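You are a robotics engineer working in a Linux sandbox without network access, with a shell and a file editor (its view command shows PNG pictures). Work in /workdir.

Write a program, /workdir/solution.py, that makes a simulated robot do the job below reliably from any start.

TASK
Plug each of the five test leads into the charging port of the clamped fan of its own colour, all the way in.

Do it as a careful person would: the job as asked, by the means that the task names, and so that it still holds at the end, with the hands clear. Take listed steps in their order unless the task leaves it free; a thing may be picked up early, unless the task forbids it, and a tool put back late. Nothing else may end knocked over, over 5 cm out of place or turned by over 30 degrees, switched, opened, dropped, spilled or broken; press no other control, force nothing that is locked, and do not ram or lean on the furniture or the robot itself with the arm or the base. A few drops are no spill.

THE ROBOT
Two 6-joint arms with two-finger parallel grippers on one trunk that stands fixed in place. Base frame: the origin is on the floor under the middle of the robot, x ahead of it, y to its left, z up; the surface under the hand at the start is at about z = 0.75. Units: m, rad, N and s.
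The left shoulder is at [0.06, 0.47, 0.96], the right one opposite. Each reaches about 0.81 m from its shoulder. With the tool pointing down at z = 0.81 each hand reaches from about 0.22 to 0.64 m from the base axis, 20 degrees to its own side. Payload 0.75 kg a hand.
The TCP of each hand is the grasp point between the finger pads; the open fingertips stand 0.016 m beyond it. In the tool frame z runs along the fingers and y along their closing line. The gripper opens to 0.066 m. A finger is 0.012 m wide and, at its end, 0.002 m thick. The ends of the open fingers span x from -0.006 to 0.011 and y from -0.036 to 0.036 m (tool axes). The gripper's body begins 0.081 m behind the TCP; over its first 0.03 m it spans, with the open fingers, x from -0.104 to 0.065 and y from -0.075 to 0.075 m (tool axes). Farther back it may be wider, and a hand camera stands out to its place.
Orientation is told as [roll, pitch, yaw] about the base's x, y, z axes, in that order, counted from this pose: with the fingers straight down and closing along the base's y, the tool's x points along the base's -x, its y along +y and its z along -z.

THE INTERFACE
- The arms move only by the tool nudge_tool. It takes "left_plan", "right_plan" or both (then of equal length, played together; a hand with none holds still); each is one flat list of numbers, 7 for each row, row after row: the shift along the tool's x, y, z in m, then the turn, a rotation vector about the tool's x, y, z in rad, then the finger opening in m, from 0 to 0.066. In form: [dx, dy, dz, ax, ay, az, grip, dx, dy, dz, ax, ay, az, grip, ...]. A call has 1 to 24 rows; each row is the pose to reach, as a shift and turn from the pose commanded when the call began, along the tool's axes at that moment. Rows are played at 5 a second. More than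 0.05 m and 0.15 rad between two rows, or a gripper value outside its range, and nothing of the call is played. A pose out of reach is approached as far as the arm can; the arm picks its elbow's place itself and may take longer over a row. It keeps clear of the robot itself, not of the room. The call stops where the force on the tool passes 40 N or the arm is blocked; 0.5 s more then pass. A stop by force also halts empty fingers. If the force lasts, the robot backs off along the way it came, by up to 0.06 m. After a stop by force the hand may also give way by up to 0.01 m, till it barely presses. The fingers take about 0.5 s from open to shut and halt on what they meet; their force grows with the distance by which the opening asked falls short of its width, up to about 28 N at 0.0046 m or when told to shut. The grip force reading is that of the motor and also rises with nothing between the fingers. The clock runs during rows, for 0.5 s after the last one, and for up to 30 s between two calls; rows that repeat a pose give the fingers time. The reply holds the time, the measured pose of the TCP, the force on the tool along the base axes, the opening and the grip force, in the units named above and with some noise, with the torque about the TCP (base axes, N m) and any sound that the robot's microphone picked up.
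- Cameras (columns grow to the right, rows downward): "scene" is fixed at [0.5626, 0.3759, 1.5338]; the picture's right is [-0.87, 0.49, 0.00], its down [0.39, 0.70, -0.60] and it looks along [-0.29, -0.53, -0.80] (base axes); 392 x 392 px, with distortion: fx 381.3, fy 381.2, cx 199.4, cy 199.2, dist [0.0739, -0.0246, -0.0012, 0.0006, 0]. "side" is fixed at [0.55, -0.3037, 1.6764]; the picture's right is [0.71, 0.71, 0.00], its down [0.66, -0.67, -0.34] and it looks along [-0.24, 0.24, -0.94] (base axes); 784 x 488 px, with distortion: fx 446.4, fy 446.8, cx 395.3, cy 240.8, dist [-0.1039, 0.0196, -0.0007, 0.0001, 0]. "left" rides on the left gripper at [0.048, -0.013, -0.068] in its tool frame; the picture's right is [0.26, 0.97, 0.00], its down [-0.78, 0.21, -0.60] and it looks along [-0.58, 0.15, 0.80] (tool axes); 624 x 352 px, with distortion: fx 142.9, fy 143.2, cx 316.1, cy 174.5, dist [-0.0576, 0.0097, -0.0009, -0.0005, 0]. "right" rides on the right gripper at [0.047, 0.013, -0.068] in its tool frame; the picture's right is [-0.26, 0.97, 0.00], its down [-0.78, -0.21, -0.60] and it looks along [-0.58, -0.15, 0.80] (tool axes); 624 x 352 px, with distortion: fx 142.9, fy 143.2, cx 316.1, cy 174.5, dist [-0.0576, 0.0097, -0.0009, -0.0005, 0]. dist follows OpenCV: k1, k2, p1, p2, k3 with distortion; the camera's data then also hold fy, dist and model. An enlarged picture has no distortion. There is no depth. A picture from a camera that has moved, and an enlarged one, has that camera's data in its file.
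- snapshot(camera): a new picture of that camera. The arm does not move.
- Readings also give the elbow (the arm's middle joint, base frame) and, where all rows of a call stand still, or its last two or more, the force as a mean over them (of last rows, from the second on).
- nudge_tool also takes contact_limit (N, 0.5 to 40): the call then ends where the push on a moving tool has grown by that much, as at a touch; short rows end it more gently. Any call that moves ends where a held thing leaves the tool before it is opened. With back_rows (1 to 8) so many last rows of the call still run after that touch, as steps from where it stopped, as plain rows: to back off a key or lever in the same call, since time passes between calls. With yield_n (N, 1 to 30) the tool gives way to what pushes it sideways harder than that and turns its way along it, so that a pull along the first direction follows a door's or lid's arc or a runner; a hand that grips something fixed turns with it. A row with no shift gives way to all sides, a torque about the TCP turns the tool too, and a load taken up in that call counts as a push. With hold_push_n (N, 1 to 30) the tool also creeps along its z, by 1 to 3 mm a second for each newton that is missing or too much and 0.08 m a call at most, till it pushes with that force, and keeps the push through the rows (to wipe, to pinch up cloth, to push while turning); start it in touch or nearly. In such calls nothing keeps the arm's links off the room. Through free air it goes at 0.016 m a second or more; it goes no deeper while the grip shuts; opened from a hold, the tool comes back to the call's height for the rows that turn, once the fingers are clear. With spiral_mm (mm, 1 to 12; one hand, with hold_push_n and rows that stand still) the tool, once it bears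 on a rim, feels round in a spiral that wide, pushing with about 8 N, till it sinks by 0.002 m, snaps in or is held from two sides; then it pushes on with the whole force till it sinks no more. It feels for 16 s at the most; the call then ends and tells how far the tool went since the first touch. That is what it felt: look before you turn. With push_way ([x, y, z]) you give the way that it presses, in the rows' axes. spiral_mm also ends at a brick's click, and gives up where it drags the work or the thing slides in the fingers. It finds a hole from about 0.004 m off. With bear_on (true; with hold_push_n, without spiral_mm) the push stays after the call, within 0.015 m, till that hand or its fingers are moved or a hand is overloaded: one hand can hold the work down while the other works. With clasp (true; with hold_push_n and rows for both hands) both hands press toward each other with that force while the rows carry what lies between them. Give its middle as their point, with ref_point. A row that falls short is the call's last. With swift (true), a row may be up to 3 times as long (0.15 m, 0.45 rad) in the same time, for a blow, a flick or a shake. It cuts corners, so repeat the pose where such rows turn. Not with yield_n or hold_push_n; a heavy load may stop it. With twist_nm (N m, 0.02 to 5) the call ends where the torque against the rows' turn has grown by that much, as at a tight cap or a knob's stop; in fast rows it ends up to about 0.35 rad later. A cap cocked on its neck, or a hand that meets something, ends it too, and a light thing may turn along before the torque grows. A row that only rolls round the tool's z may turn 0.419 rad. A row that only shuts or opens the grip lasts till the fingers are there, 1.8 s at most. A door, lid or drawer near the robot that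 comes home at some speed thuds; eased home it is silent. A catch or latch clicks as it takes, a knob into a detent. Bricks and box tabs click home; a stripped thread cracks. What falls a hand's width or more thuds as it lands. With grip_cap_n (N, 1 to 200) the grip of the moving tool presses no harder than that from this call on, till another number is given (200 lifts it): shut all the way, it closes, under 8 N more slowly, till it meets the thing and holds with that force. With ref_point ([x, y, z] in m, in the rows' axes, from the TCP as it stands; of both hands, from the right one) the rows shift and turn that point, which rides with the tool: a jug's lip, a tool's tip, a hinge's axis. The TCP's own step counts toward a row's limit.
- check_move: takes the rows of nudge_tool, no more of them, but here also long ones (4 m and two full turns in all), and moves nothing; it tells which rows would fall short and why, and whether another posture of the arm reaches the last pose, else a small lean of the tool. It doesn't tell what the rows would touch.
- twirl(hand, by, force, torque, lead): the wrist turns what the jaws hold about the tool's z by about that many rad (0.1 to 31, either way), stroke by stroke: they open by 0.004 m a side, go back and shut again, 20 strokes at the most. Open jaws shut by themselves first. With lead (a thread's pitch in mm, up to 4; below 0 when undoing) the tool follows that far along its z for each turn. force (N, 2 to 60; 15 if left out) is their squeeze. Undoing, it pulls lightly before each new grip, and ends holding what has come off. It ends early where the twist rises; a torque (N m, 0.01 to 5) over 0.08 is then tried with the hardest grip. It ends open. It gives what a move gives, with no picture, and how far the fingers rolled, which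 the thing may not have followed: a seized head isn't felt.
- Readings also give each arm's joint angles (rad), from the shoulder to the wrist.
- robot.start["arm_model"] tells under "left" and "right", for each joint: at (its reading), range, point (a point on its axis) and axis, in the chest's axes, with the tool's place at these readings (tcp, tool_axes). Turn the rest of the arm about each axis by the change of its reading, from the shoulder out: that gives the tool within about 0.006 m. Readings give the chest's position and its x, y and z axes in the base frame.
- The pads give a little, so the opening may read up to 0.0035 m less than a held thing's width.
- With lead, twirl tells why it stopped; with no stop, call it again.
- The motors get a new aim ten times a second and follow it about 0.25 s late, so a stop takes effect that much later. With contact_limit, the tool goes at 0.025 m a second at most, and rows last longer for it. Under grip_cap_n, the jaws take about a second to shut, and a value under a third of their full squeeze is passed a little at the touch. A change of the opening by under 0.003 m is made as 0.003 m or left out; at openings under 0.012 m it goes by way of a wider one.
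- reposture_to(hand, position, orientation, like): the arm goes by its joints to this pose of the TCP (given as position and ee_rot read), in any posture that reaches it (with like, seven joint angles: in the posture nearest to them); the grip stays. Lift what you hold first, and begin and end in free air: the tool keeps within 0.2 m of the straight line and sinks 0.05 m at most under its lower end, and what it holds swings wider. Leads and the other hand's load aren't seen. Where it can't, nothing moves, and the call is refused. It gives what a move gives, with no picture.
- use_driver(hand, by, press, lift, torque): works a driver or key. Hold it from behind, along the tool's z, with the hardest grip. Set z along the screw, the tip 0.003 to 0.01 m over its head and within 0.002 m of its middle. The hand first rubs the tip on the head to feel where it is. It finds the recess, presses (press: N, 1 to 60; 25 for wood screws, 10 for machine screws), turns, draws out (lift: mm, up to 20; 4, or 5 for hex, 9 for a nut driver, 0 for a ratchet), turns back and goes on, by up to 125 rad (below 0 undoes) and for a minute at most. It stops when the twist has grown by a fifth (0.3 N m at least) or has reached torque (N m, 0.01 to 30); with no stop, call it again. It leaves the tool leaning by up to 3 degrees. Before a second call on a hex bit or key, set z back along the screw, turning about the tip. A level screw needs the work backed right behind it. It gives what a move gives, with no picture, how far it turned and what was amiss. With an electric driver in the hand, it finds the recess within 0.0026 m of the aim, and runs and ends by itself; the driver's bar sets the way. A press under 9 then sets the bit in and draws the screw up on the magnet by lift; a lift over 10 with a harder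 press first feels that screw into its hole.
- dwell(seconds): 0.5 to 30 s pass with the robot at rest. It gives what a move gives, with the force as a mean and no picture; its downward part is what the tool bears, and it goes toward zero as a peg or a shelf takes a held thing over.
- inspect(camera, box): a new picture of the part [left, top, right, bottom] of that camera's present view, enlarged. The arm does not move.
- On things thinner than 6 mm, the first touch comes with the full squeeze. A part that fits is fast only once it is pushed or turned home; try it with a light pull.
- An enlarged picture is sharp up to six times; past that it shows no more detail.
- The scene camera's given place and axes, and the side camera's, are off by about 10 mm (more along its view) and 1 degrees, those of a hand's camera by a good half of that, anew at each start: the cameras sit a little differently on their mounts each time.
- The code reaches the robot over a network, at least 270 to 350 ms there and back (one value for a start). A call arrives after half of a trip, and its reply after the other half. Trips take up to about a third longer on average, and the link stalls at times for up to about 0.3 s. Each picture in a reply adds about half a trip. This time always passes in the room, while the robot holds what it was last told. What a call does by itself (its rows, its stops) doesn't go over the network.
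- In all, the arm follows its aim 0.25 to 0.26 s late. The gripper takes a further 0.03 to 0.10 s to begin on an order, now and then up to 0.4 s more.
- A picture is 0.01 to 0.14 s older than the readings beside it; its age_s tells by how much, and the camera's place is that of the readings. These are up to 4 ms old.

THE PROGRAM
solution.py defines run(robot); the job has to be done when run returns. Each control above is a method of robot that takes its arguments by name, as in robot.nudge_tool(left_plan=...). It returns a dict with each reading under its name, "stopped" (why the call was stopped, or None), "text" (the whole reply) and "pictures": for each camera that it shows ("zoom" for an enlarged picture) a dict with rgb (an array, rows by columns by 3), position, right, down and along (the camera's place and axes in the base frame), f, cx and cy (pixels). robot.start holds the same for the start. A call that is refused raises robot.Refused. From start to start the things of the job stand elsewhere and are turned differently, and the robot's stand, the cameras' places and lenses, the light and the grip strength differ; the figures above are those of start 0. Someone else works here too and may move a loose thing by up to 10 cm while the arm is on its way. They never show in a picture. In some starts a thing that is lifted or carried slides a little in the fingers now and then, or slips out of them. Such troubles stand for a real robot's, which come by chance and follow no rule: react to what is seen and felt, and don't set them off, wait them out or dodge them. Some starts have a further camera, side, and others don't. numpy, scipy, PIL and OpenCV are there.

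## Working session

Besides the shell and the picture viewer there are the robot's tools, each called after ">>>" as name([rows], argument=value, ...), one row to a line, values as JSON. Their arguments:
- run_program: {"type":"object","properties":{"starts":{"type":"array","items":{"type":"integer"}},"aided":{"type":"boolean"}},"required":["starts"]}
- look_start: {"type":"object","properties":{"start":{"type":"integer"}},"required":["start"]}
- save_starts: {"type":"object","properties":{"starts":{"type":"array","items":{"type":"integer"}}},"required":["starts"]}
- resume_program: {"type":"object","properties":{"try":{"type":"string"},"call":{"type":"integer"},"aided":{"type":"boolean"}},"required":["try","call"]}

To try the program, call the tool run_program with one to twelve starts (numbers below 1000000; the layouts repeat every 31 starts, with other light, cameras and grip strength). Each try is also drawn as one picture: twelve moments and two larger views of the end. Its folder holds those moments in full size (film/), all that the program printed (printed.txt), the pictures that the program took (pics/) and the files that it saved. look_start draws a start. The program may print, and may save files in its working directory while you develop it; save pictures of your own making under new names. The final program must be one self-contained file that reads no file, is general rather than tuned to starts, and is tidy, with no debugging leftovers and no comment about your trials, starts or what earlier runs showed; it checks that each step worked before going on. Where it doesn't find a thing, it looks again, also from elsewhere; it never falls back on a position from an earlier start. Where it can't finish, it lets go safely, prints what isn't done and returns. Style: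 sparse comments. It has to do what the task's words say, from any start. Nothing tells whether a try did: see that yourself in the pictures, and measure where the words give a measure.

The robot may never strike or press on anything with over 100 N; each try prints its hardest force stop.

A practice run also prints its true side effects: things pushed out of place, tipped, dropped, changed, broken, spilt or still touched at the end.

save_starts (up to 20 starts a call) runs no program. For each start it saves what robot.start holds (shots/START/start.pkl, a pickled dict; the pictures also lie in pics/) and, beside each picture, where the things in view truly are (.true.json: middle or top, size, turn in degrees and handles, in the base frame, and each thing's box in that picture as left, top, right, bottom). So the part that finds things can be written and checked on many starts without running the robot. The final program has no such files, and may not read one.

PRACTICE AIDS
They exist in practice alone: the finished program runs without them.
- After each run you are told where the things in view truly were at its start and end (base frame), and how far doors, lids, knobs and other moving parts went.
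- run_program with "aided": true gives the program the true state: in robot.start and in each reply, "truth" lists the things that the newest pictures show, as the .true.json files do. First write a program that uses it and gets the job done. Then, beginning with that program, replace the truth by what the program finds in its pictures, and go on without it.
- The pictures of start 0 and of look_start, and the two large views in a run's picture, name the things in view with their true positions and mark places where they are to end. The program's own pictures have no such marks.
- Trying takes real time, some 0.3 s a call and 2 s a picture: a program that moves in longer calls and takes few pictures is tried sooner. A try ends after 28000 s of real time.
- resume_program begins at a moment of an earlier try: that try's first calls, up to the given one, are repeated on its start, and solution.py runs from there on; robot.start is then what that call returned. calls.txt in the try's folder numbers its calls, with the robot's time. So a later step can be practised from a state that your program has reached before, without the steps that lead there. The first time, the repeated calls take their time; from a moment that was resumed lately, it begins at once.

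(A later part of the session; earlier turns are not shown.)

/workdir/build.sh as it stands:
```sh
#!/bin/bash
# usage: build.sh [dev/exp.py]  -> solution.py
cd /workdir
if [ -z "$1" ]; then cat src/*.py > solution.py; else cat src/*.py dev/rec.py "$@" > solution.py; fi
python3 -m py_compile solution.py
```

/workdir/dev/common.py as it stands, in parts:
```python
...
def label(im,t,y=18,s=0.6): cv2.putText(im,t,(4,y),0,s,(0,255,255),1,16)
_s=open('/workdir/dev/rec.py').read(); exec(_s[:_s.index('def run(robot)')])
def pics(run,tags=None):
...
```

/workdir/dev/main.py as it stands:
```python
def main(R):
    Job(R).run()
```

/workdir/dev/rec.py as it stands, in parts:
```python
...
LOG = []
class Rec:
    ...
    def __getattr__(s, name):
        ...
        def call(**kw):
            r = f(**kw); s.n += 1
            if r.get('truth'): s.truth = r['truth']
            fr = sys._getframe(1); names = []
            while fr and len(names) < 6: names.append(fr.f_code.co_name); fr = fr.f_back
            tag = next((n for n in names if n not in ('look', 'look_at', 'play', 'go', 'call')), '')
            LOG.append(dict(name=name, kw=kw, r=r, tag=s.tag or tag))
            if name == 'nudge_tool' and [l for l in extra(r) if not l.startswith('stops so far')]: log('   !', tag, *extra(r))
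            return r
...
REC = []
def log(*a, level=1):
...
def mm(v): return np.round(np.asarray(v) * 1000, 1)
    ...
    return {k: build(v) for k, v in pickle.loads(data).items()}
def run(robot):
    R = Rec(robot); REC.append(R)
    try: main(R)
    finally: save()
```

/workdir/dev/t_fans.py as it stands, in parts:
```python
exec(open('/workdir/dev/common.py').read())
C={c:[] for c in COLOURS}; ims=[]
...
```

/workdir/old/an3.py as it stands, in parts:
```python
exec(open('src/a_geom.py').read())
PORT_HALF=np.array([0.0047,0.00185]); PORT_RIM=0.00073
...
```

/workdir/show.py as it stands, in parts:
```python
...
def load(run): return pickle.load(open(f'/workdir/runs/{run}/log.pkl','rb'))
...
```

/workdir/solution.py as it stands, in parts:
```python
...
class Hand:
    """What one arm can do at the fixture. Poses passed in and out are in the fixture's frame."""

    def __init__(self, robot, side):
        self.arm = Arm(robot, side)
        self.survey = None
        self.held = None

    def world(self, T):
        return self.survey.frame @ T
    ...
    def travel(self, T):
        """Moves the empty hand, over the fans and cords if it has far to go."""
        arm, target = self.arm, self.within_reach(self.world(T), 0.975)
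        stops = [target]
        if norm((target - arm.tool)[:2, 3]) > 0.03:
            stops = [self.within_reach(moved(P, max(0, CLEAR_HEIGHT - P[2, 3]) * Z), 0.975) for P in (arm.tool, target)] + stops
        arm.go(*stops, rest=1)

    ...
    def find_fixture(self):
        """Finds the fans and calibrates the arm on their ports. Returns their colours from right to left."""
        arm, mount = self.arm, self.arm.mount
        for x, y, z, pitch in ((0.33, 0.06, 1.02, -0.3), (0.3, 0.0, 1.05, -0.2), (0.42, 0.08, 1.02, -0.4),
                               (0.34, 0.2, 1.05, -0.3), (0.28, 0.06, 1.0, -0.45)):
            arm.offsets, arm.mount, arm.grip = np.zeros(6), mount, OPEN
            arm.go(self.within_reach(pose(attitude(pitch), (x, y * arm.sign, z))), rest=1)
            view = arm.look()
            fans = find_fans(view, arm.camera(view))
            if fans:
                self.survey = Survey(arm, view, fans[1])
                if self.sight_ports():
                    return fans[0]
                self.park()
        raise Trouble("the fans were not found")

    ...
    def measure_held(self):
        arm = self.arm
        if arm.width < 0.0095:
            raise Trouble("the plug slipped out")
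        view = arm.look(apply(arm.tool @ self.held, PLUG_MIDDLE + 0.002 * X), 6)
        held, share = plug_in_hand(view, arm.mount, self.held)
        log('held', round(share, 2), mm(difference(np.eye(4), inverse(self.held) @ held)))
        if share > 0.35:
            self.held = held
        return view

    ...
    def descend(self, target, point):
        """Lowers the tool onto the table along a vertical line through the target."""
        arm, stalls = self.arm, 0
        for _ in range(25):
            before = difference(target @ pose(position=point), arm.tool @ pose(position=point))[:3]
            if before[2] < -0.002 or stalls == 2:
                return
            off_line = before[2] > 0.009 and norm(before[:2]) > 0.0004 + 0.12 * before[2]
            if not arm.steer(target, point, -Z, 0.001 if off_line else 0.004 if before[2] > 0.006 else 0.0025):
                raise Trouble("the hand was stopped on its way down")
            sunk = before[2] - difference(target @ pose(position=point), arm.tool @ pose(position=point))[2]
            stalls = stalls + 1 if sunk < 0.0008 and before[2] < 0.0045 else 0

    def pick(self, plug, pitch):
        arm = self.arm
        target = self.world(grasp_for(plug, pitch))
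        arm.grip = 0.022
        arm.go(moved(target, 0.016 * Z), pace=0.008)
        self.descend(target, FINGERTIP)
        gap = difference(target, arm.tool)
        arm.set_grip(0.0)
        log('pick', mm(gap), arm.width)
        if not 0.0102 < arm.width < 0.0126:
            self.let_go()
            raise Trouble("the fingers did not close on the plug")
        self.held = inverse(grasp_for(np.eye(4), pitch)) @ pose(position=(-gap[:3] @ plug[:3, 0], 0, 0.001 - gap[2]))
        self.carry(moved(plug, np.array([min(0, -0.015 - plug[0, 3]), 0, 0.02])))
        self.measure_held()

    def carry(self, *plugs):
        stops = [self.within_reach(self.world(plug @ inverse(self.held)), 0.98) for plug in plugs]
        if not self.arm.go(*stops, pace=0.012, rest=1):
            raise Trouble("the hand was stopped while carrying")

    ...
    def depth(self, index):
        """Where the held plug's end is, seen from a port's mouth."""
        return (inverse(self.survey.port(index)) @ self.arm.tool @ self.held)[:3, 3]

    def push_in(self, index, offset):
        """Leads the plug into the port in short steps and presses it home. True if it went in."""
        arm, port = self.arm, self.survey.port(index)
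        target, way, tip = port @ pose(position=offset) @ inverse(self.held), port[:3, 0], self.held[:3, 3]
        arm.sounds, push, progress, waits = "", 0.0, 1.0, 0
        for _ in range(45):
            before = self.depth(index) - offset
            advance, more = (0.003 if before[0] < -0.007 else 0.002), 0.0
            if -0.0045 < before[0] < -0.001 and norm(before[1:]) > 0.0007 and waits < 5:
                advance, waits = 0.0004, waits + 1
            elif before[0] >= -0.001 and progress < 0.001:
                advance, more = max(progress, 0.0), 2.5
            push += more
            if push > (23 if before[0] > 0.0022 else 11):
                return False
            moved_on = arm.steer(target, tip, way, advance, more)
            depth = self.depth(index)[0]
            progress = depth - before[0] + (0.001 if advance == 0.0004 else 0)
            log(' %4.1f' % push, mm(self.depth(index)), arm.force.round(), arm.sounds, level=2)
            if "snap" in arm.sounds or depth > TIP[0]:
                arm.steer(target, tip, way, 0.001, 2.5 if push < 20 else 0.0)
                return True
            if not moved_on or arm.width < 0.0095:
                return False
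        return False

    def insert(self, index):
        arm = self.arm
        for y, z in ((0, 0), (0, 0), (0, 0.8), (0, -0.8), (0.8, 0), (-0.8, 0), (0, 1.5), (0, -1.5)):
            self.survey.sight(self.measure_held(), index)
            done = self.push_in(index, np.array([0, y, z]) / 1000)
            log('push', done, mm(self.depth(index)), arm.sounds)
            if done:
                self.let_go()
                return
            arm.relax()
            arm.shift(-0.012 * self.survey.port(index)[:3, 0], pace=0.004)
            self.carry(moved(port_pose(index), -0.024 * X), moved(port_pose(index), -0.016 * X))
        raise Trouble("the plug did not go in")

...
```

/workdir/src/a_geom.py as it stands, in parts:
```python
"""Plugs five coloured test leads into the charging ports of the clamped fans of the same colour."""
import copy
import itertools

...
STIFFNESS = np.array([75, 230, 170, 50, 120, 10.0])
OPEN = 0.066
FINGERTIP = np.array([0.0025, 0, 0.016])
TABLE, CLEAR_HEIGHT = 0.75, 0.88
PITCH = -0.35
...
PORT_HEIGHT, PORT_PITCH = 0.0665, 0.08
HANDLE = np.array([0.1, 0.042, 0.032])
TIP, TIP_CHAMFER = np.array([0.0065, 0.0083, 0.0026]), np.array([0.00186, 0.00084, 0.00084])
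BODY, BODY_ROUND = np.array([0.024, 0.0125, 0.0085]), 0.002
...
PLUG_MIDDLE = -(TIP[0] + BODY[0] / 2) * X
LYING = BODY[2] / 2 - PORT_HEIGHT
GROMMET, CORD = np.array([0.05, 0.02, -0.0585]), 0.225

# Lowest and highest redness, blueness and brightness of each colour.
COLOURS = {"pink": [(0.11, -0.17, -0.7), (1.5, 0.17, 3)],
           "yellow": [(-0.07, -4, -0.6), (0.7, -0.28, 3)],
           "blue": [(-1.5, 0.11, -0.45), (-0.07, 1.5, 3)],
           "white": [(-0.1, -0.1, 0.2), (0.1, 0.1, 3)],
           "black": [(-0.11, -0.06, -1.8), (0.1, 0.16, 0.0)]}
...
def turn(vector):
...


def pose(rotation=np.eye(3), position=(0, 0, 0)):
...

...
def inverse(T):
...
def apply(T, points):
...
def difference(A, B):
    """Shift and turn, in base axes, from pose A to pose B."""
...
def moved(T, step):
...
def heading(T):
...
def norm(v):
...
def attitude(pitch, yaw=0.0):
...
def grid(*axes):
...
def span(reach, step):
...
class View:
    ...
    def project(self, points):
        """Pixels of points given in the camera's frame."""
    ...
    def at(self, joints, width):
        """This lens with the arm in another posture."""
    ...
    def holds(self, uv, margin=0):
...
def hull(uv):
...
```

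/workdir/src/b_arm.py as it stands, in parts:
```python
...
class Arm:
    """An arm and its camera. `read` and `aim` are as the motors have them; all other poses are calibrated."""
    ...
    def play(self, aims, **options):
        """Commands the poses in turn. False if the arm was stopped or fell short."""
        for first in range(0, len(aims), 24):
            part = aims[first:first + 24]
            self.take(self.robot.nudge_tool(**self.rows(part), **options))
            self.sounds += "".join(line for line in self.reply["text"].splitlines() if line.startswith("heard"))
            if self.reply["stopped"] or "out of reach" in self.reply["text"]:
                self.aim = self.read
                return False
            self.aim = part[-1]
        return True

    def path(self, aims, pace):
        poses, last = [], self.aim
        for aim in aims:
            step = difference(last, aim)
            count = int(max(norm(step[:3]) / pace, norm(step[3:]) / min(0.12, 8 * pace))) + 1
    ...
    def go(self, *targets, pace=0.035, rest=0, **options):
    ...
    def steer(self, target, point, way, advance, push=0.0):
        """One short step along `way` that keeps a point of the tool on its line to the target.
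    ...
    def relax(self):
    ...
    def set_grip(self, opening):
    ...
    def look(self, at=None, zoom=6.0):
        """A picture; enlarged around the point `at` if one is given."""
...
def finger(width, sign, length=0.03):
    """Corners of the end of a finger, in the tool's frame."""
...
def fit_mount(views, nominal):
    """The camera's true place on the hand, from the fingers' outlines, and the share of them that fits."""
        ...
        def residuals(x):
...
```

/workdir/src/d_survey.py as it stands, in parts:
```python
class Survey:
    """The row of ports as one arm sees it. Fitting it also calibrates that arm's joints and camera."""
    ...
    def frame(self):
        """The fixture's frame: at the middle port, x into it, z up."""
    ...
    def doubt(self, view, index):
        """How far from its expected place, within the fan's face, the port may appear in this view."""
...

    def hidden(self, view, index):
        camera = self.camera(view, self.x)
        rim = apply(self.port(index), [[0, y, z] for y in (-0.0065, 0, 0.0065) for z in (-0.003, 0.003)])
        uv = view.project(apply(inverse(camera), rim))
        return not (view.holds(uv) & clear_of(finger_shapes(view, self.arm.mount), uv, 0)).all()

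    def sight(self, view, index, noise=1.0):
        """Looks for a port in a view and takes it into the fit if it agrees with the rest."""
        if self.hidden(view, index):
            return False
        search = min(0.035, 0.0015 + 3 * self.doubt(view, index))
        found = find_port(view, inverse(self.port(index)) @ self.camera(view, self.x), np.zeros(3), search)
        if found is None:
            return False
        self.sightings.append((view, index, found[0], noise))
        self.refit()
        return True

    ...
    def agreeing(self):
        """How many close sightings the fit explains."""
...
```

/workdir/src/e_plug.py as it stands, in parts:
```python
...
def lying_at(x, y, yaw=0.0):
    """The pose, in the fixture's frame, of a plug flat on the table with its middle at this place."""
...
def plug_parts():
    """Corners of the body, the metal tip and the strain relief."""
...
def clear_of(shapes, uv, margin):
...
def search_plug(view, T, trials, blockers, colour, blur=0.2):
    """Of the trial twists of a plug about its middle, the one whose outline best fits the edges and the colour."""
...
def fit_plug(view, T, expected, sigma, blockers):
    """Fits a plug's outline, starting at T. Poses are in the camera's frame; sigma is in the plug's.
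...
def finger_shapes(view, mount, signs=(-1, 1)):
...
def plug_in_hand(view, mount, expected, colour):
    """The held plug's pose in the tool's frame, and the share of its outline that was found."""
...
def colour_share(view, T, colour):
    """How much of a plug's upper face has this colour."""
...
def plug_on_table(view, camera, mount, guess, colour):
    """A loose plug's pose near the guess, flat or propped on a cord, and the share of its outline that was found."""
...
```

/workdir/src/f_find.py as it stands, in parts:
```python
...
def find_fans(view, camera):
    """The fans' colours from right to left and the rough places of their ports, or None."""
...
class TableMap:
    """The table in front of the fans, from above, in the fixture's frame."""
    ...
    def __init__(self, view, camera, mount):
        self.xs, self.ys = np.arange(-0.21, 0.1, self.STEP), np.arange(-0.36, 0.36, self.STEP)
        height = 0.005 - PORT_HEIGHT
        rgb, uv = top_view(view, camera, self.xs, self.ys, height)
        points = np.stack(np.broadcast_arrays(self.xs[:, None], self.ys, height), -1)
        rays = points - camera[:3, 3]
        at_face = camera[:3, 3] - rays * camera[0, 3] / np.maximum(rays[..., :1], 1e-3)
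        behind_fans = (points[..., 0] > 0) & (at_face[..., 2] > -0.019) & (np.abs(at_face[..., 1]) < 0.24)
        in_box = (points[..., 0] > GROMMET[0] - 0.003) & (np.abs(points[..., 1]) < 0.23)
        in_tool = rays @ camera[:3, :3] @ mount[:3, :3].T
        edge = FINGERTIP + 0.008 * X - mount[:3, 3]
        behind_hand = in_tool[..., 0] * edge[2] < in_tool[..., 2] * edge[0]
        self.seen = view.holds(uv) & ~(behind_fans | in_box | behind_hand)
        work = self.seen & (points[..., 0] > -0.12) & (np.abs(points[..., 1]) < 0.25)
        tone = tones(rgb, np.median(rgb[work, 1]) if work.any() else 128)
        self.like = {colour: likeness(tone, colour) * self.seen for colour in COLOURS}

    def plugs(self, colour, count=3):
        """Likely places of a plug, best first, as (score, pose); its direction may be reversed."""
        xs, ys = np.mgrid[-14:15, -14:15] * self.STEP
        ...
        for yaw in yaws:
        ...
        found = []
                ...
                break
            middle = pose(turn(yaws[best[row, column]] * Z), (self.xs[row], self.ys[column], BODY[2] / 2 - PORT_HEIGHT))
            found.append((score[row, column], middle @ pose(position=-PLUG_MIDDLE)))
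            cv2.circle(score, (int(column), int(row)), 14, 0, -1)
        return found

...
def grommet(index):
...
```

```bash
cd /workdir && cat > src/g_hand.py <<'E'


# ---------------------------------------------------------------- handling

class Trouble(Exception):
    pass


def port_pose(index, depth=0.0):
    return pose(position=(depth, (index - 2) * PORT_PITCH, 0))


def grip_for(pitch, back=0.0):
    """The tool's pose in a plug's frame: the fingers beside its body, their tips level with its underside."""
    tips = PLUG_MIDDLE + [-0.001 - back, 0, 0.005 * abs(np.sin(pitch)) - BODY[2] / 2]
    return pose(attitude(pitch), tips) @ pose(position=-FINGERTIP)


def backed(tool, distance):
    return tool @ pose(position=-distance * Z)


def room(tool, filled):
    """The gap that the half-open fingers leave to the fixture and to the plugs that are in."""
    edges = np.vstack([finger(RELEASE, sign, length)[6:] for length in np.arange(0, 0.08, 0.004) for sign in (-1, 1)])
    points = apply(tool, np.vstack([edges * [1, share, 1] for share in (1, 0.7, 0.4, 0.1)]))
    boxes = [(port_pose(index, HANDLE[0] / 2)[:3, 3], HANDLE / 2) for index in range(5)]
    boxes += [(port_pose(index, -0.017)[:3, 3], (0.017, 0.007, 0.005)) for index in filled]
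    boxes += [((GROMMET[0] + 0.1, 0, -0.03), (0.105, 0.235, 0.07))]
    return min((np.abs(points - middle) - half).max(1).min() for middle, half in boxes)


class Hand:
    """What one arm can do at the fixture. Poses passed in and out are in the fixture's frame."""

    def __init__(self, robot, side):
        self.arm = Arm(robot, side)
        self.survey = None
        self.held, self.colour = None, None

    def world(self, T):
        return self.survey.frame @ T

    def local(self, T):
        return inverse(self.survey.frame) @ T

    def stretch(self, T):
        return self.arm.chain.stretch(self.world(T))

    def within_reach(self, T, limit=REACH):
        while self.arm.chain.stretch(T) > limit:
            toward = (self.arm.chain.points[1] - T[:3, 3]) * [1, 1, 0]
            T = moved(T, 0.002 * toward / norm(toward))
        return T

    def above(self, T):
        return self.within_reach(backed(T, max(0, CLEAR_HEIGHT - T[2, 3]) / max(0.6, -T[2, 2])))

    def travel(self, T):
        """Moves the empty hand, over the fans and cords if it has far to go."""
        arm, target = self.arm, self.within_reach(self.world(T))
        near = norm((target - arm.tool)[:2, 3]) < 0.03
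        if not ((near or arm.go(self.above(arm.tool), self.above(target))) and arm.go(target, pace=0.02, rest=1)):
            raise Trouble("the hand was stopped on its way")

    def park(self, shift=(0, 0, 0)):
        arm = self.arm
        clear = self.above(arm.tool)
        higher = self.within_reach(moved(clear, np.array([-0.01, 0, max(0, 0.93 - clear[2, 3])])), 0.955)
        arm.go(clear, higher, pose(attitude(-0.1), np.array([0.31, 0.39 * arm.sign, 1.0]) + shift))

    def best_grip(self, plugs, filled, steepest):
        """The easiest grip that suits a plug at all these places, as (cost, grip); the cost is infinite if none does."""
        best = (np.inf, None)
        for pitch, back in itertools.product(np.arange(-0.15, steepest - 0.01, -0.1), (0, 0.003, 0.006)):
            grip = grip_for(pitch, back)
            stretch = max(self.stretch(plug @ grip) for plug in plugs)
            cost = 0.25 * abs(pitch - PITCH) + 10 * back + max(stretch, 0.9) + 4 * max(stretch - 0.945, 0)
            if stretch < REACH - 0.003 and cost < best[0]:
                gap = min(room(plug @ grip, filled) for plug in plugs)
                cost += 30 * max(0.007 - gap, 0)
                if gap > 0.002 and cost < best[0]:
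                    best = (cost, grip)
        return best

    # Calibration

    def find_fingers(self):
        arm, nominal, fits = self.arm, self.arm.mount, []
        for shift in ((0, 0, 0), (0.08, -0.08 * arm.sign, -0.04), (0.04, -0.2 * arm.sign, 0)):
            self.park(shift)
            views = []
            for opening in (0.025, 0.06):
                arm.set_grip(opening)
                views.append(arm.look(apply(arm.tool, FINGERTIP - 0.01 * Z), 3.5))
            fits.append(fit_mount(views, nominal))
            if fits[-1][1] > 0.75:
                break
        arm.mount = max(fits, key=lambda found: found[1])[0]
        log('fingers', [round(f[1], 2) for f in fits], mm(difference(np.eye(4), inverse(nominal) @ arm.mount)))

    def find_fixture(self):
        """Finds the fans and calibrates the arm on their ports. Returns their colours from right to left."""
        arm, mount = self.arm, self.arm.mount
        for x, y, z, pitch in ((0.33, 0.06, 1.02, -0.3), (0.3, 0.0, 1.05, -0.2), (0.42, 0.08, 1.02, -0.4),
                               (0.34, 0.2, 1.05, -0.3), (0.28, 0.06, 1.0, -0.45)):
            arm.offsets, arm.mount, arm.grip = np.zeros(6), mount, OPEN
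            arm.go(self.within_reach(pose(attitude(pitch), (x, y * arm.sign, z)), 0.955), rest=1)
            view = arm.look()
            fans = find_fans(view, arm.camera(view))
            if fans:
                self.survey = Survey(arm, view, fans[1])
                with contextlib.suppress(Trouble):
                    if self.sight_ports():
                        return fans[0]
                self.park()
            log('FIXTURE MISSED', fans)
        raise Trouble("the fans were not found")

    def sight_ports(self):
        arm, survey = self.arm, self.survey
        near = [index for index in range(5)[::-arm.sign] if self.stretch(port_pose(index) @ grip_for(PITCH)) < 0.95]
        outer, middle, inner = (near[0], near[len(near) // 2], near[-1]) if near else (2 + 2 * arm.sign,) * 3
        inward = -arm.sign * Y
        for index, offset, pitch, spread in ((middle, [-0.07, 0, 0.05], -0.4, 0),
                                             (middle, [-0.04, 0, 0.06] - 0.02 * inward, -0.45, 2),
                                             (outer, [-0.085, 0, -0.01] + 0.01 * inward, -0.35, 0),
                                             (outer, [-0.03, 0, 0.02], -0.35, 0),
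                                             (inner, [-0.085, 0, -0.01], -0.35, 0),
                                             (inner, [-0.03, 0, 0.02], -0.35, 0)):
            self.travel(port_pose(index) @ pose(attitude(pitch), offset))
            for other in sorted(range(max(0, index - spread), min(5, index + spread + 1)), key=lambda k: abs(k - index)):
                if spread == 0 or other != index:
                    self.sight_port(other)
            if len(survey.sightings) == 5 and spread:
                return False
        return survey.agreeing() >= max(5, len(survey.sightings) - 7)

    def sight_port(self, index):
        arm, survey = self.arm, self.survey
        here = arm.lens.at(arm.joints, arm.width)
        if survey.hidden(here, index):
            return False
        return survey.sight(arm.look(survey.port(index)[:3, 3], 6 if survey.doubt(here, index) < 0.004 else 3.5), index)

    def preview(self, index, grip):
        """Sights a port from the posture in which the plug will go in."""
        self.arm.grip = OPEN
        self.travel(port_pose(index, -0.008) @ grip)
        seen = self.sight_port(index)
        log('sight', seen, self.survey.residuals(self.survey.x)[-2:].round(1))

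    # Looking for plugs

    def scan(self, y, back=0.0):
        arm = self.arm
        station = self.world(pose(attitude(3 * back - 0.25), (-0.06 - back, y, 0.09)))
        self.travel(self.local(self.within_reach(station, 0.955)))
        view = arm.look(apply(arm.camera(), (0, -0.62, 1)), 1.8)
        return TableMap(view, self.local(arm.camera(view)), arm.mount)

    def look_at(self, plug, grip):
        arm = self.arm
        arm.grip = 0.05
        self.travel(backed(plug @ grip, 0.03))
        view = arm.look(apply(self.world(plug), PLUG_MIDDLE), 6)
        return view, self.local(arm.camera(view))

    def measure_lying(self, plug, grip, colour):
        """A close look at a loose plug: its exact pose, or None."""
        view, camera = self.look_at(plug, grip)
        found, share = plug_on_table(view, camera, self.arm.mount, plug, colour)
        log('lying', round(share, 2), mm(apply(found, PLUG_MIDDLE) - [0, 0, LYING]), Rotation.from_matrix(found[:3, :3]).as_euler('xyz').round(2))
        return found if share > 0.45 else None

    def measure_seated(self, index, grip, colour):
        """A close look at the plug in a port: its pose and how far it is from home, or None."""
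        home = self.local(self.survey.port(index)) @ pose(position=TIP[0] * X)
        view, camera = self.look_at(home, grip)
        fingers, expected = finger_shapes(view, self.arm.mount), inverse(camera) @ home
        trials = grid(span(0.0035, 0.0005) - 0.002, span(0.001, 0.0005), [0], [0], [0], [0])
        T, share = fit_plug(view, search_plug(view, expected, trials, fingers, colour), expected,
                            [0.003, 0.0005, 0.0003, 0.02, 0.03, 0.02], fingers)
        log('seated', colour, round(share, 2), round(colour_share(view, T, colour), 2), mm(difference(home, camera @ T)))
        return (camera @ T, -(inverse(expected) @ T)[0, 3]) if share > 0.4 else None

    def measure_held(self):
        arm = self.arm
        if arm.width < 0.0095:
            raise Trouble("the plug slipped out")
        view = arm.look(apply(arm.tool @ self.held, PLUG_MIDDLE + 0.002 * X), 6)
        held, share = plug_in_hand(view, arm.mount, self.held, self.colour)
        log('held', round(share, 2), mm(difference(np.eye(4), inverse(self.held) @ held)), arm.width)
        if share > 0.35:
            self.held = held
        return view

    # Moving plugs

    def advance(self, target, point, way, beyond):
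        """Leads a point of the tool along a line to the target and a little beyond, or until it meets the table."""
        arm, stalls = self.arm, 0

        def remaining():
            return apply(target, point) - apply(arm.tool, point)

        for _ in range(25):
            before = remaining()
            left = before @ way
            if left < 0.0005 - beyond or stalls == 2:
                return
            off_line = left > 0.009 and norm(before - left * way) > 0.0004 + 0.1 * left
            step = 0.001 if off_line else 0.004 if left > 0.006 else min(0.0025, left + beyond + 0.0005)
            if not arm.steer(target, point, way, step):
                raise Trouble("the hand was stopped on its way down")
            stalls = stalls + 1 if left - remaining() @ way < 0.0008 and left < 0.0045 else 0
            log('  0.0', mm(-remaining()), arm.force.round(), level=2)

    def grasp(self, plug, grip, colour, beyond):
        """Shuts the fingers on a plug; higher up if a cord lies beside it."""
        arm, target = self.arm, self.world(plug @ grip)
        arm.grip = 0.02
        arm.go(backed(target, 0.017), pace=0.008)
        self.advance(target, FINGERTIP, target[:3, 2], beyond)
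        for rise in (0.0035, 0.0):
            gap = (apply(arm.tool, FINGERTIP) - apply(target, FINGERTIP)) @ self.world(plug)[:3, :3]
            arm.set_grip(0.0)
            log('pick', mm(gap), arm.width)
            if 0.0102 < arm.width < 0.0126:
                self.held, self.colour = inverse(grip) @ pose(position=-gap * [1, 0, 1]), colour
                return
            if arm.width < 0.0102 or not rise:
                break
            arm.set_grip(0.02)
            arm.go(moved(target, 0.012 * Z), pace=0.005)
            self.advance(moved(target, rise * Z), FINGERTIP, -Z, 0.0)
        self.let_go()
        raise Trouble("the fingers did not close on the plug")

    def pick(self, plug, grip, colour):
        self.grasp(plug, grip, colour, 0.002)
        self.carry(moved(plug, np.array([min(-0.008, -0.015 - plug[0, 3]), 0, 0.02])))
        self.measure_held()

    def plug(self):
        return self.local(self.arm.tool @ self.held)

    def carry(self, *plugs):
        stops = [self.within_reach(self.world(plug @ inverse(self.held)), REACH + 0.005) for plug in plugs]
        if not self.arm.go(*stops, pace=0.012, rest=1):
            raise Trouble("the hand was stopped while carrying")

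    def bring(self, goal, filled):
        """Carries the held plug to the goal, around the plugs that are already in."""
        (x, y, z), end = self.plug()[:3, 3], goal[1, 3]
        passed = [port for port in (port_pose(index)[1, 3] for index in filled) if min(y, end) - 0.04 < port < max(y, end) + 0.04]
        if passed:
            last = end if goal[2, 3] < -0.01 else np.clip(end, min(passed) - 0.04, max(passed) + 0.04)
            stops = [(-0.05, y, z), (-0.05, y, 0.02), (-0.05, last, 0.02)]
        else:
            stops = [(min(x, -0.03), y, max(z, goal[2, 3]))]
        self.carry(*[pose(position=stop) for stop in stops], goal)

    def let_go(self):
        arm = self.arm
        arm.relax()
        arm.set_grip(RELEASE)
        self.held = None
        arm.go(self.within_reach(backed(arm.tool, 0.032)), pace=0.008, rest=1)

    def lay_down(self, spot, filled):
        self.bring(moved(spot, 0.03 * Z), filled)
        self.carry(moved(spot, 0.012 * Z))
        self.advance(self.world(spot @ inverse(self.held)), apply(self.held, PLUG_MIDDLE), -Z, 0.002)
        self.let_go()

    # Plugging in

    def depth(self, index):
        """Where the held plug's end is, seen from a port's mouth."""
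        return (inverse(self.survey.port(index)) @ self.arm.tool @ self.held)[:3, 3]

    def push_in(self, index, offset):
        """Leads the plug into the port in short steps and presses it home. True if it went in."""
        arm, port = self.arm, self.survey.port(index)
        target, way, tip = port @ pose(position=offset) @ inverse(self.held), port[:3, 0], self.held[:3, 3]
        arm.sounds, push, progress, waits = "", 0.0, 1.0, 0
        for _ in range(45):
            before = self.depth(index) - offset
            advance, more = (0.003 if before[0] < -0.007 else 0.002), 0.0
            if -0.0045 < before[0] < -0.001 and norm(before[1:]) > 0.0007 and waits < 5:
                advance, waits = 0.0004, waits + 1
            elif before[0] >= -0.001 and progress < 0.001:
                advance, more = max(progress, 0.0), 2.5
            push += more
            if push > (26 if before[0] > 0.0022 else 11):
                return False
            moved_on = arm.steer(target, tip, way, advance, more)
            depth = self.depth(index)[0]
            progress = depth - before[0] + (0.001 if advance == 0.0004 else 0)
            log(' %4.1f' % push, mm(self.depth(index)), arm.force.round(), arm.sounds, level=2)
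            if "snap" in arm.sounds or depth > TIP[0] + 0.002:
                arm.steer(target, tip, way, 0.001, 2.5 if push < 20 else 0.0)
                return True
            if not moved_on or arm.width < 0.0095:
                return False
        return False

    def insert(self, index):
        arm = self.arm
        for y, z in ((0, 0), (0, 0), (0, 0.8), (0, -0.8), (0.8, 0), (-0.8, 0), (0, 1.5), (0, -1.5)):
            view = self.measure_held()
            corners = apply(inverse(arm.mount) @ self.held, np.vstack(plug_parts()[:2]))
            seen = self.survey.sight(view, index, [view.project(corners)[hull(view.project(corners))]])
            tool = port_pose(index, TIP[0]) @ inverse(self.held)
            if room(tool, ()) < 0.001 or self.stretch(tool) > REACH + 0.003 or tool[2, 2] > -0.7:
                raise Trouble("the plug sits badly in the fingers")
            done = self.push_in(index, np.array([0, y, z]) / 1000)
            log('push', done, mm(self.depth(index)), arm.sounds, 'sighted' if seen else '')
            if done or self.depth(index)[0] > TIP[0] - 0.0005:
                return self.let_go()
            arm.relax()
            arm.shift(-0.012 * self.survey.port(index)[:3, 0], pace=0.004)
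            self.carry(port_pose(index, -0.024), port_pose(index, -0.016))
        raise Trouble("the plug did not go in")
E
cat > src/h_job.py <<'E'


# ---------------------------------------------------------------- the job

def side_of(plug):
    return apply(plug, PLUG_MIDDLE)[1]


def excess(value, scale):
    return (max(value, 0.0) / scale) ** 2


class Job:
    def __init__(self, robot):
        self.robot = robot
        self.hands = [Hand(robot, side) for side in ("left", "right")]
        self.active = None
        self.ports, self.anchors, self.lying, self.seated = {}, {}, {}, set()
        self.misses = {colour: [] for colour in COLOURS}
        self.failures = dict.fromkeys(COLOURS, 0)

    def use(self, hand):
        if self.active not in (None, hand):
            self.active.park()
        self.active = hand
        return hand

    def prepare(self):
        for hand in self.hands:
            hand.park()
        tables = []
        for hand in self.hands:
            self.use(hand).find_fingers()
            self.ports = {colour: index for index, colour in enumerate(hand.find_fixture())}
            log(hand.arm.side, ' '.join(self.ports), hand.survey.agreeing(), len(hand.survey.sightings) - 5, mm(hand.survey.x[:6]), mm(hand.survey.x[12:16]))
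            tables.append(hand.scan(0.1 * hand.arm.sign))
        cords = sum(table.cords() for table in tables)
        self.anchors = {colour: grommet(index) for colour, index in zip(COLOURS, linear_sum_assignment(-cords)[1])}
        log('anchors', linear_sum_assignment(-cords)[1], cords.max(1).round(2))
        self.note(*tables)

    def waiting(self):
        return [colour for colour in self.ports if colour not in self.seated]

    def filled(self):
        return [self.ports[colour] for colour in self.seated]

    def home(self, colour):
        return port_pose(self.ports[colour], TIP[0])

    # Finding plugs

    def note(self, *tables):
        """Takes the places of the loose plugs from wide views. A plug found before gives way only to a clear sighting."""
        for colour in self.waiting():
            best = 0.8 if colour in self.lying else 0.45
            for score, plug in (found for table in tables for found in table.plugs(colour)):
                score -= 0.3 * sum(norm((plug - miss)[:2, 3]) < 0.015 for miss in self.misses[colour])
                if score > best and norm(apply(plug, PLUG_MIDDLE) - self.anchors[colour]) < CORD + 0.02:
                    best, self.lying[colour] = score, plug
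                    log('  seen', colour, round(score, 2), mm(apply(plug, PLUG_MIDDLE)[:2]), round(heading(plug), 2), level=2)

    def search(self, colour, y):
        """Looks for a plug from several places, and last of all in its port."""
        self.lying.pop(colour, None)
        anchor = self.anchors[colour][1]
        for y, back in ((y, 0), (anchor - 0.03, 0.06), (anchor - 0.13, 0.03), (anchor + 0.09, 0.03)):
            station = pose(attitude(PITCH), (0, y, 0))
            hand = min(self.hands, key=lambda hand: max(hand.stretch(station), 0.95) + 0.001 * (hand is not self.active))
            self.note(self.use(hand).scan(y, back))
            if colour in self.lying:
                return
        self.misses[colour] = []
        if not self.confirm(colour):
            raise Trouble("the plug was not found")

    # Planning

    def overhang(self, colour, y):
        """How much this lead, once plugged in, hinders picking up a plug that lies at y."""
        port, anchor = side_of(self.home(colour)), self.anchors[colour][1]
        toward = np.sign(port - anchor)
        under = min(0.06 + (port - y) * toward, max((y - anchor) * toward - 0.015, 0.06 - abs(y - port)))
        return min(excess(under, 0.015), 6.0)

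    def spot_cost(self, colour, y, places, done):
        """How bad it is to lay a plug at y, with the loose plugs at `places` and the leads in `done` plugged in."""
        anchor = self.anchors[colour][1]
        cost = sum(self.overhang(other, y) for other in done) + 2 * ((y - anchor) * (places[colour] - anchor) < 0)
        cost += excess(abs(y - anchor) - 0.09, 0.03) + excess(abs(y) - 0.23, 0.01)
        cost += sum(excess(0.035 - abs(y - place), 0.01) for other, place in places.items() if other != colour)
        return cost + sum(excess(0.022 - abs(y - self.anchors[other][1]), 0.01) for other in places)

    def rehearse(self, order):
        """The cost of plugging in this order, and its steps; a plug that a lead would cover is moved aside first."""
        places = {colour: side_of(self.lying[colour]) for colour in order}
        cost, steps, done = 0.0, [], list(self.seated)
        for colour in order:
            port = side_of(self.home(colour))
            beyond = port + np.sign(port - self.anchors[colour][1]) * np.array([0.043, 0.052, 0.063])
            for other in order[order.index(colour) + 1:]:
                effort, y = min((1 + self.overhang(colour, y) + self.spot_cost(other, y, places, done), y) for y in beyond)
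                cost += min(effort, self.overhang(colour, places[other]))
                if effort + self.failures[other] < self.overhang(colour, places[other]):
                    places[other] = y
                    steps.append((other, y))
            start = places.pop(colour)
            cost += 0.1 * sum((side_of(self.home(other)) - start) * (side_of(self.home(other)) - port) < 0 for other in done)
            cost += 0.01 * self.failures[colour] * len(places)
            steps.append((colour, None))
            done.append(colour)
        return cost, steps

    def choose(self, plugs, steepest, hands=None):
        """The hand and grip that suit a plug at all these places, or None."""
        options = [(*hand.best_grip(plugs, self.filled(), steepest), hand) for hand in hands or self.hands]
        cost, grip, hand = min(options, key=lambda option: option[0] + 0.01 * (option[2] is not self.active))
        return None if grip is None else (hand, grip)

    def free_spots(self, colour, near):
        """Places to lay a plug, best first."""
        places = {other: side_of(plug) for other, plug in self.lying.items() if other in self.waiting()}
        places[colour] = self.anchors[colour][1]
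        ys = sorted(span(0.24, 0.008), key=lambda y: self.spot_cost(colour, y, places, self.seated) + 10 * abs(y - near))
        return [lying_at(SPOT_X, y) for y in ys[:30]]

    # Doing

    def take(self, colour, goal, steepest):
        """Looks closely at a plug and picks it up for the goal. None if it lay elsewhere and the plan needs redoing."""
        guess = self.lying[colour]
        hand, grip = self.choose([guess, goal], steepest)
        log('TAKE', colour, hand.arm.side, 'pitch', round(np.arcsin(grip[0, 2]), 2), 'to', mm(goal[:3, 3]))
        if goal[2, 3] > LYING:
            self.use(hand).preview(self.ports[colour], grip)
        plug = self.use(hand).measure_lying(guess, grip, colour)
        if plug is None:
            self.misses[colour].append(guess)
            self.search(colour, side_of(guess))
            return None
        self.lying[colour] = plug
        choice = self.choose([plug, goal], steepest, [hand])
        change = choice and difference(guess @ grip, plug @ choice[1])
        if choice is None or norm(change[:3]) > 0.016 or norm(change[3:]) > 0.4:
            return None
        del self.lying[colour]
        self.misses[colour] = []
        hand.pick(plug, choice[1], colour)
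        return hand

    def move(self, colour, spots):
        """Lays a plug at the first of these spots that it can be brought to and plugged in from."""
        spot = next((spot for spot in spots if self.choose([self.lying[colour], spot], -0.75)
                     and self.choose([spot, self.home(colour)], -0.65)), None)
        if spot is None:
            del self.lying[colour]
            raise Trouble("the plug is out of reach")
        hand = self.take(colour, spot, -0.75)
        if hand:
            hand.lay_down(spot, self.filled())
            self.search(colour, side_of(spot))

    def plug_in(self, colour):
        if not self.choose([self.lying[colour], self.home(colour)], -0.65):
            return self.move(colour, self.free_spots(colour, side_of(self.lying[colour])))
        hand = self.take(colour, self.home(colour), -0.65)
        if hand:
            hand.bring(port_pose(self.ports[colour], -0.018), self.filled())
            hand.insert(self.ports[colour])
            if not self.confirm(colour):
                raise Trouble("the plug did not stay in")

    def confirm(self, colour):
        """Looks whether a plug is all the way in, and presses it home if it stands out."""
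        self.seated.discard(colour)
        hand, grip = self.choose([self.home(colour)], -0.65)
        for _ in range(3):
            found = self.use(hand).measure_seated(self.ports[colour], grip, colour)
            if found is None:
                return False
            if found[1] < 0.0012:
                self.seated.add(colour)
                return True
            hand.grasp(found[0], grip, colour, 0.0)
            hand.insert(self.ports[colour])
        return False

    def set_down(self):
        """Frees the hand after a trouble: a plug that is still held is laid on the table."""
        hand = self.active
        if hand is None or hand.held is None:
            return
        with contextlib.suppress(Trouble, self.robot.Refused):
            if hand.arm.width > 0.0095:
                spots = [spot for spot in self.free_spots(hand.colour, side_of(hand.plug()))
                         if hand.stretch(spot @ inverse(hand.held)) < REACH]
                if spots:
                    hand.lay_down(spots[0], self.filled())
        if hand.held is not None:
            hand.let_go()

    def attempt(self, colour, action, *arguments):
        try:
            action(colour, *arguments)
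        except (Trouble, self.robot.Refused) as trouble:
            print(f"{colour} lead: {trouble}")
            log('TROUBLE', colour, trouble)
            self.failures[colour] += 1
            self.set_down()

    def step(self):
        """Does the next thing. False if there is nothing left to try."""
        hopeful = [colour for colour in self.waiting() if self.failures[colour] < 7]
        lost = [colour for colour in hopeful if colour not in self.lying]
        known = [colour for colour in hopeful if colour in self.lying]
        if lost and (not known or self.failures[lost[0]] < 4):
            self.attempt(lost[0], self.search, self.anchors[lost[0]][1] - 0.03)
        elif known:
            cost, steps = min(map(self.rehearse, itertools.permutations(known)), key=lambda plan: plan[0])
            log('plan', round(cost, 2), ' '.join(c + ('' if y is None else '>%d' % (y * 1000)) for c, y in steps))
            colour, y = steps[0]
            if y is None:
                self.attempt(colour, self.plug_in)
            else:
                self.attempt(colour, self.move, [lying_at(SPOT_X, y)])
        return bool(hopeful)

    def work(self):
        self.prepare()
        for _ in range(60):
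            if not self.step():
                before = len(self.seated)
                for colour in sorted(self.seated, key=self.ports.get, reverse=self.active.arm.sign > 0):
                    self.attempt(colour, self.confirm)
                if len(self.seated) == before:
                    return


def run(robot):
    job = Job(robot)
    try:
        job.work()
    except (Trouble, robot.Refused) as trouble:
        print("Stopped:", trouble)
    finally:
        job.set_down()
        if job.active:
            job.active.park()
    missing = [colour for colour in COLOURS if colour not in job.seated]
    print("Not plugged in: " + ", ".join(missing) if missing else "All five leads are plugged in.")
E
python3 - <<'E'
def sub(path, a, b):
    s=open(path).read(); assert s.count(a)==1,(path,a,s.count(a)); open(path,'w').write(s.replace(a,b))
sub('src/a_geom.py','import copy\n','import contextlib\nimport copy\n')
sub('src/a_geom.py','OPEN = 0.066\n','OPEN, RELEASE = 0.066, 0.028\nREACH = 0.975\n')
sub('src/a_geom.py','CORD = np.array([0.05, 0.02, -0.0585]), 0.225\n','CORD = np.array([0.05, 0.02, -0.0585]), 0.225\nSPOT_X = -0.056\n')
sub('src/b_arm.py','''        """Commands the poses in turn. False if the arm was stopped or fell short."""
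        for first in range(0, len(aims), 24):
            part = aims[first:first + 24]
''','''        """Commands the poses in turn. False if the arm was stopped."""
        while aims:
            part, aims = aims[:24], aims[24:]
''')
sub('src/b_arm.py','''            if self.reply["stopped"] or "out of reach" in self.reply["text"]:
                self.aim = self.read
                return False
            self.aim = part[-1]
''','''            self.aim = part[-1]
            if self.reply["stopped"] or "out of reach" in self.reply["text"]:
                self.aim = self.read
                aims = self.path(aims, 0.02)
            if self.reply["stopped"]:
                return False
''')
sub('src/d_survey.py','def hidden(self, view, index):','def hidden(self, view, index, covers=()):')
sub('src/d_survey.py','clear_of(finger_shapes(view, self.arm.mount), uv, 0)','clear_of([*finger_shapes(view, self.arm.mount), *covers], uv, 0)')
sub('src/d_survey.py','def sight(self, view, index, noise=1.0):','def sight(self, view, index, covers=()):')
sub('src/d_survey.py','if self.hidden(view, index):','if self.hidden(view, index, covers):')
sub('src/d_survey.py','found[0], noise))','found[0], 1.0))')
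sub('src/f_find.py','''        self.seen = view.holds(uv) & ~(behind_fans | in_box | behind_hand)
''','''        steep = -rays[..., 2] > 0.55 * np.linalg.norm(rays, axis=-1)
        self.seen = view.holds(uv) & steep & ~(behind_fans | in_box | behind_hand)
''')
sub('src/f_find.py','''            middle = pose(turn(yaws[best[row, column]] * Z), (self.xs[row], self.ys[column], BODY[2] / 2 - PORT_HEIGHT))
            found.append((score[row, column], middle @ pose(position=-PLUG_MIDDLE)))
''','''            found.append((score[row, column], lying_at(self.xs[row], self.ys[column], yaws[best[row, column]])))
''')
s=open('dev/rec.py').read()
s=s.replace('''def run(robot):
    R = Rec(robot); REC.append(R)''','''_look = Arm.look
def _hook(arm, *a, **k):
    v = _look(arm, *a, **k); fr = sys._getframe(1); loc = {}
    for _ in range(4):
        for key in ('self', 'plug', 'colour', 'index'):
            if fr and key in fr.f_locals: loc.setdefault(key, fr.f_locals[key])
        fr = fr and fr.f_back
    h = loc.pop('self')
    if getattr(h, 'survey', None): LOG[-1]['ctx'] = dict(dict(camera=h.local(arm.camera(v)), mount=arm.mount, width=v.width, frame=h.survey.frame, held=h.held, side=arm.side, colour=h.colour), **loc)
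    return v
final_run = run
def run(robot):
    Arm.look = _hook
    R = Rec(robot); REC.append(R)''').replace("('look', 'look_at', 'play', 'go', 'call')","('look', '_hook', 'look_at', 'play', 'go', 'call')").replace("len(names) < 6","len(names) < 7")
open('dev/rec.py','w').write(s)
sub('dev/common.py',"_s.index('def run(robot)')","_s.index('_look = Arm.look')")
open('dev/main.py','w').write('def main(R):\n    final_run(R)\n')
E
./build.sh dev/main.py && python3 - <<'E'
from dev.common import *
import json
class F: Refused=Exception
F.start=load('018_start0')[0]['r']
for s in range(12):
    T=json.load(open(glob.glob(f'shots/{s}/pics/*scene.true.json')[0])) if glob.glob(f'shots/{s}/pics/*scene.true.json') else None
    things={}
    for f in glob.glob(f'shots/{s}/**/*.true.json',recursive=True):
        d=json.load(open(f)); d=d if isinstance(d,list) else d.get('things',d)
        for t in d: things[t['name']]=t
    try:
        g=max(things['white test lead']['corners'],key=lambda p:p[0]); org=np.array([g[0]-.05,g[1]-.02,.8165])
        j=Job(F); j.ports=dict(blue=0,white=1,yellow=2,black=3,pink=4); j.anchors={c:grommet(i) for i,c in enumerate(['yellow','blue','white','pink','black'])}
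        j.lying={c:lying_at(*(np.array(things[c+' plug']['centre'])-org)[:2]) for c in COLOURS}
    except KeyError as e: print(s,'missing',e); continue
    t=time.time(); cost,steps=min(map(j.rehearse,itertools.permutations(j.ports)),key=lambda p:p[0])
    print(s,org[:2].round(2),[int(side_of(j.lying[c])*1000) for c in j.anchors],round(cost,2),' '.join(c+('' if y is None else '>%d'%(y*1000)) for c,y in steps),round(time.time()-t,1))
E
```

```text
0 [ 0.4 -0.1] [-151, -118, -34, 67, 168] 2.3 yellow>-223 blue white pink>17 black pink yellow 0.1
1 [ 0.35 -0.05] [-145, -108, -18, 97, 128] 2.3 yellow>-223 blue white pink>17 black pink yellow 0.1
2 [0.4 0. ] [-172, -89, -16, 93, 122] 2.3 yellow>-223 blue white pink>17 black pink yellow 0.1
3 [ 0.45 -0.05] [-175, -107, 16, 83, 159] 2.3 yellow>-223 blue white pink>17 black pink yellow 0.1
4 [0.45 0.  ] [-167, -113, 1, 93, 153] 2.3 yellow>-223 blue white pink>17 black pink yellow 0.1
5 [0.45 0.05] [-192, -79, -17, 90, 139] 2.3 yellow>-223 blue white pink>17 black pink yellow 0.1
6 [0.4  0.05] [-192, -112, 10, 87, 138] 2.3 yellow>-223 blue white pink>17 black pink yellow 0.1
7 [ 0.35 -0.05] [-220, -89, 13, 71, 128] 1.3 blue white pink>17 black pink yellow 0.1
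8 [0.4 0. ] [-179, -93, -17, 88, 131] 2.3 yellow>-223 blue white pink>17 black pink yellow 0.1
9 [0.4 0. ] [-142, -62, -5, 69, 137] 2.3 yellow>-223 blue white pink>17 black pink yellow 0.2
10 [0.4  0.05] [-167, -119, -27, 79, 121] 2.3 yellow>-223 blue white pink>17 black pink yellow 0.2
11 [0.4 0. ] [-148, -103, -15, 64, 145] 2.3 yellow>-223 blue white pink>17 black pink yellow 0.2
```

```bash
cd /workdir && sed -i 's/for other in places)$/for other in self.anchors)/' src/h_job.py && grep -n "for other in self.anchors)" src/h_job.py && ./build.sh dev/main.py && cat > brief.sh <<'E'
#!/bin/bash
# usage: brief.sh RUNPREFIX  -> compact digest of each start
for d in /workdir/runs/$1_start*; do echo "== $(basename $d)"; python3 - $d <<'P'
import sys,re
out=[]
for l in open(sys.argv[1]+'/full.txt'):
    n,t=l.rstrip().split('] ',1); n=n[1:]; w=t.split()
    nums=lambda s:[float(x) for x in re.findall(r'-?\d+\.?\d*',s)]
    if w[0] in('TAKE',): out.append(f"\n{n}:{w[1]} {w[2][0]}{w[4]} {'in' if abs(nums(t)[-1])<1 else 'mv'}")
    elif w[0]=='lying': out.append(f"L{w[1]}")
    elif w[0]=='pick': v=nums(t); out.append(f"P({v[0]:.0f},{v[1]:.0f},{v[2]:.0f} w{v[3]*1000:.1f})")
    elif w[0]=='held': v=nums(t); out.append(f"H{w[1]}"+(f"[dx{v[1]:.0f} dz{v[3]:.0f} p{v[5]:.0f}]" if max(abs(v[1]),abs(v[3]))>2.5 or abs(v[5])>120 else ''))
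    elif w[0]=='push': v=nums(t); out.append(('OK' if w[1]=='True' else 'FAIL')+f"({v[0]},{v[1]},{v[2]})"+('' if 'snap' in t or w[1]!='True' else 'nosnap')+('' if 'sighted' in t else 'u'))
    elif w[0]=='seated': v=nums(t); out.append(f"S{w[1][:2]}{w[2]}/{v[2]}")
    elif w[0]=='sight' and (w[1]!='True' or max(map(abs,nums(t)))>2.5): out.append(t.replace(' ',''))
    elif w[0]=='!' and 'snap' not in t: out.append(f"\n  {n} "+re.sub(r'stops so far: \d+, the hardest at \d+ N','',t).strip()[:110]+'\n')
    elif w[0] in('TROUBLE','FIXTURE','ERR'): out.append(f"\n  {n} "+t[:100])
    elif w[0] in('left','right'): out.append(f"{w[0]} {w[6]}/{w[7]}")
    elif w[0]=='fingers': out.append('F'+t[8:t.index(']')+1].replace('np.float64',''))
print(' '.join(out))
P
done
E
chmod +x brief.sh
```

```text
92:        return cost + sum(excess(0.022 - abs(y - self.anchors[other][1]), 0.01) for other in self.anchors)
```

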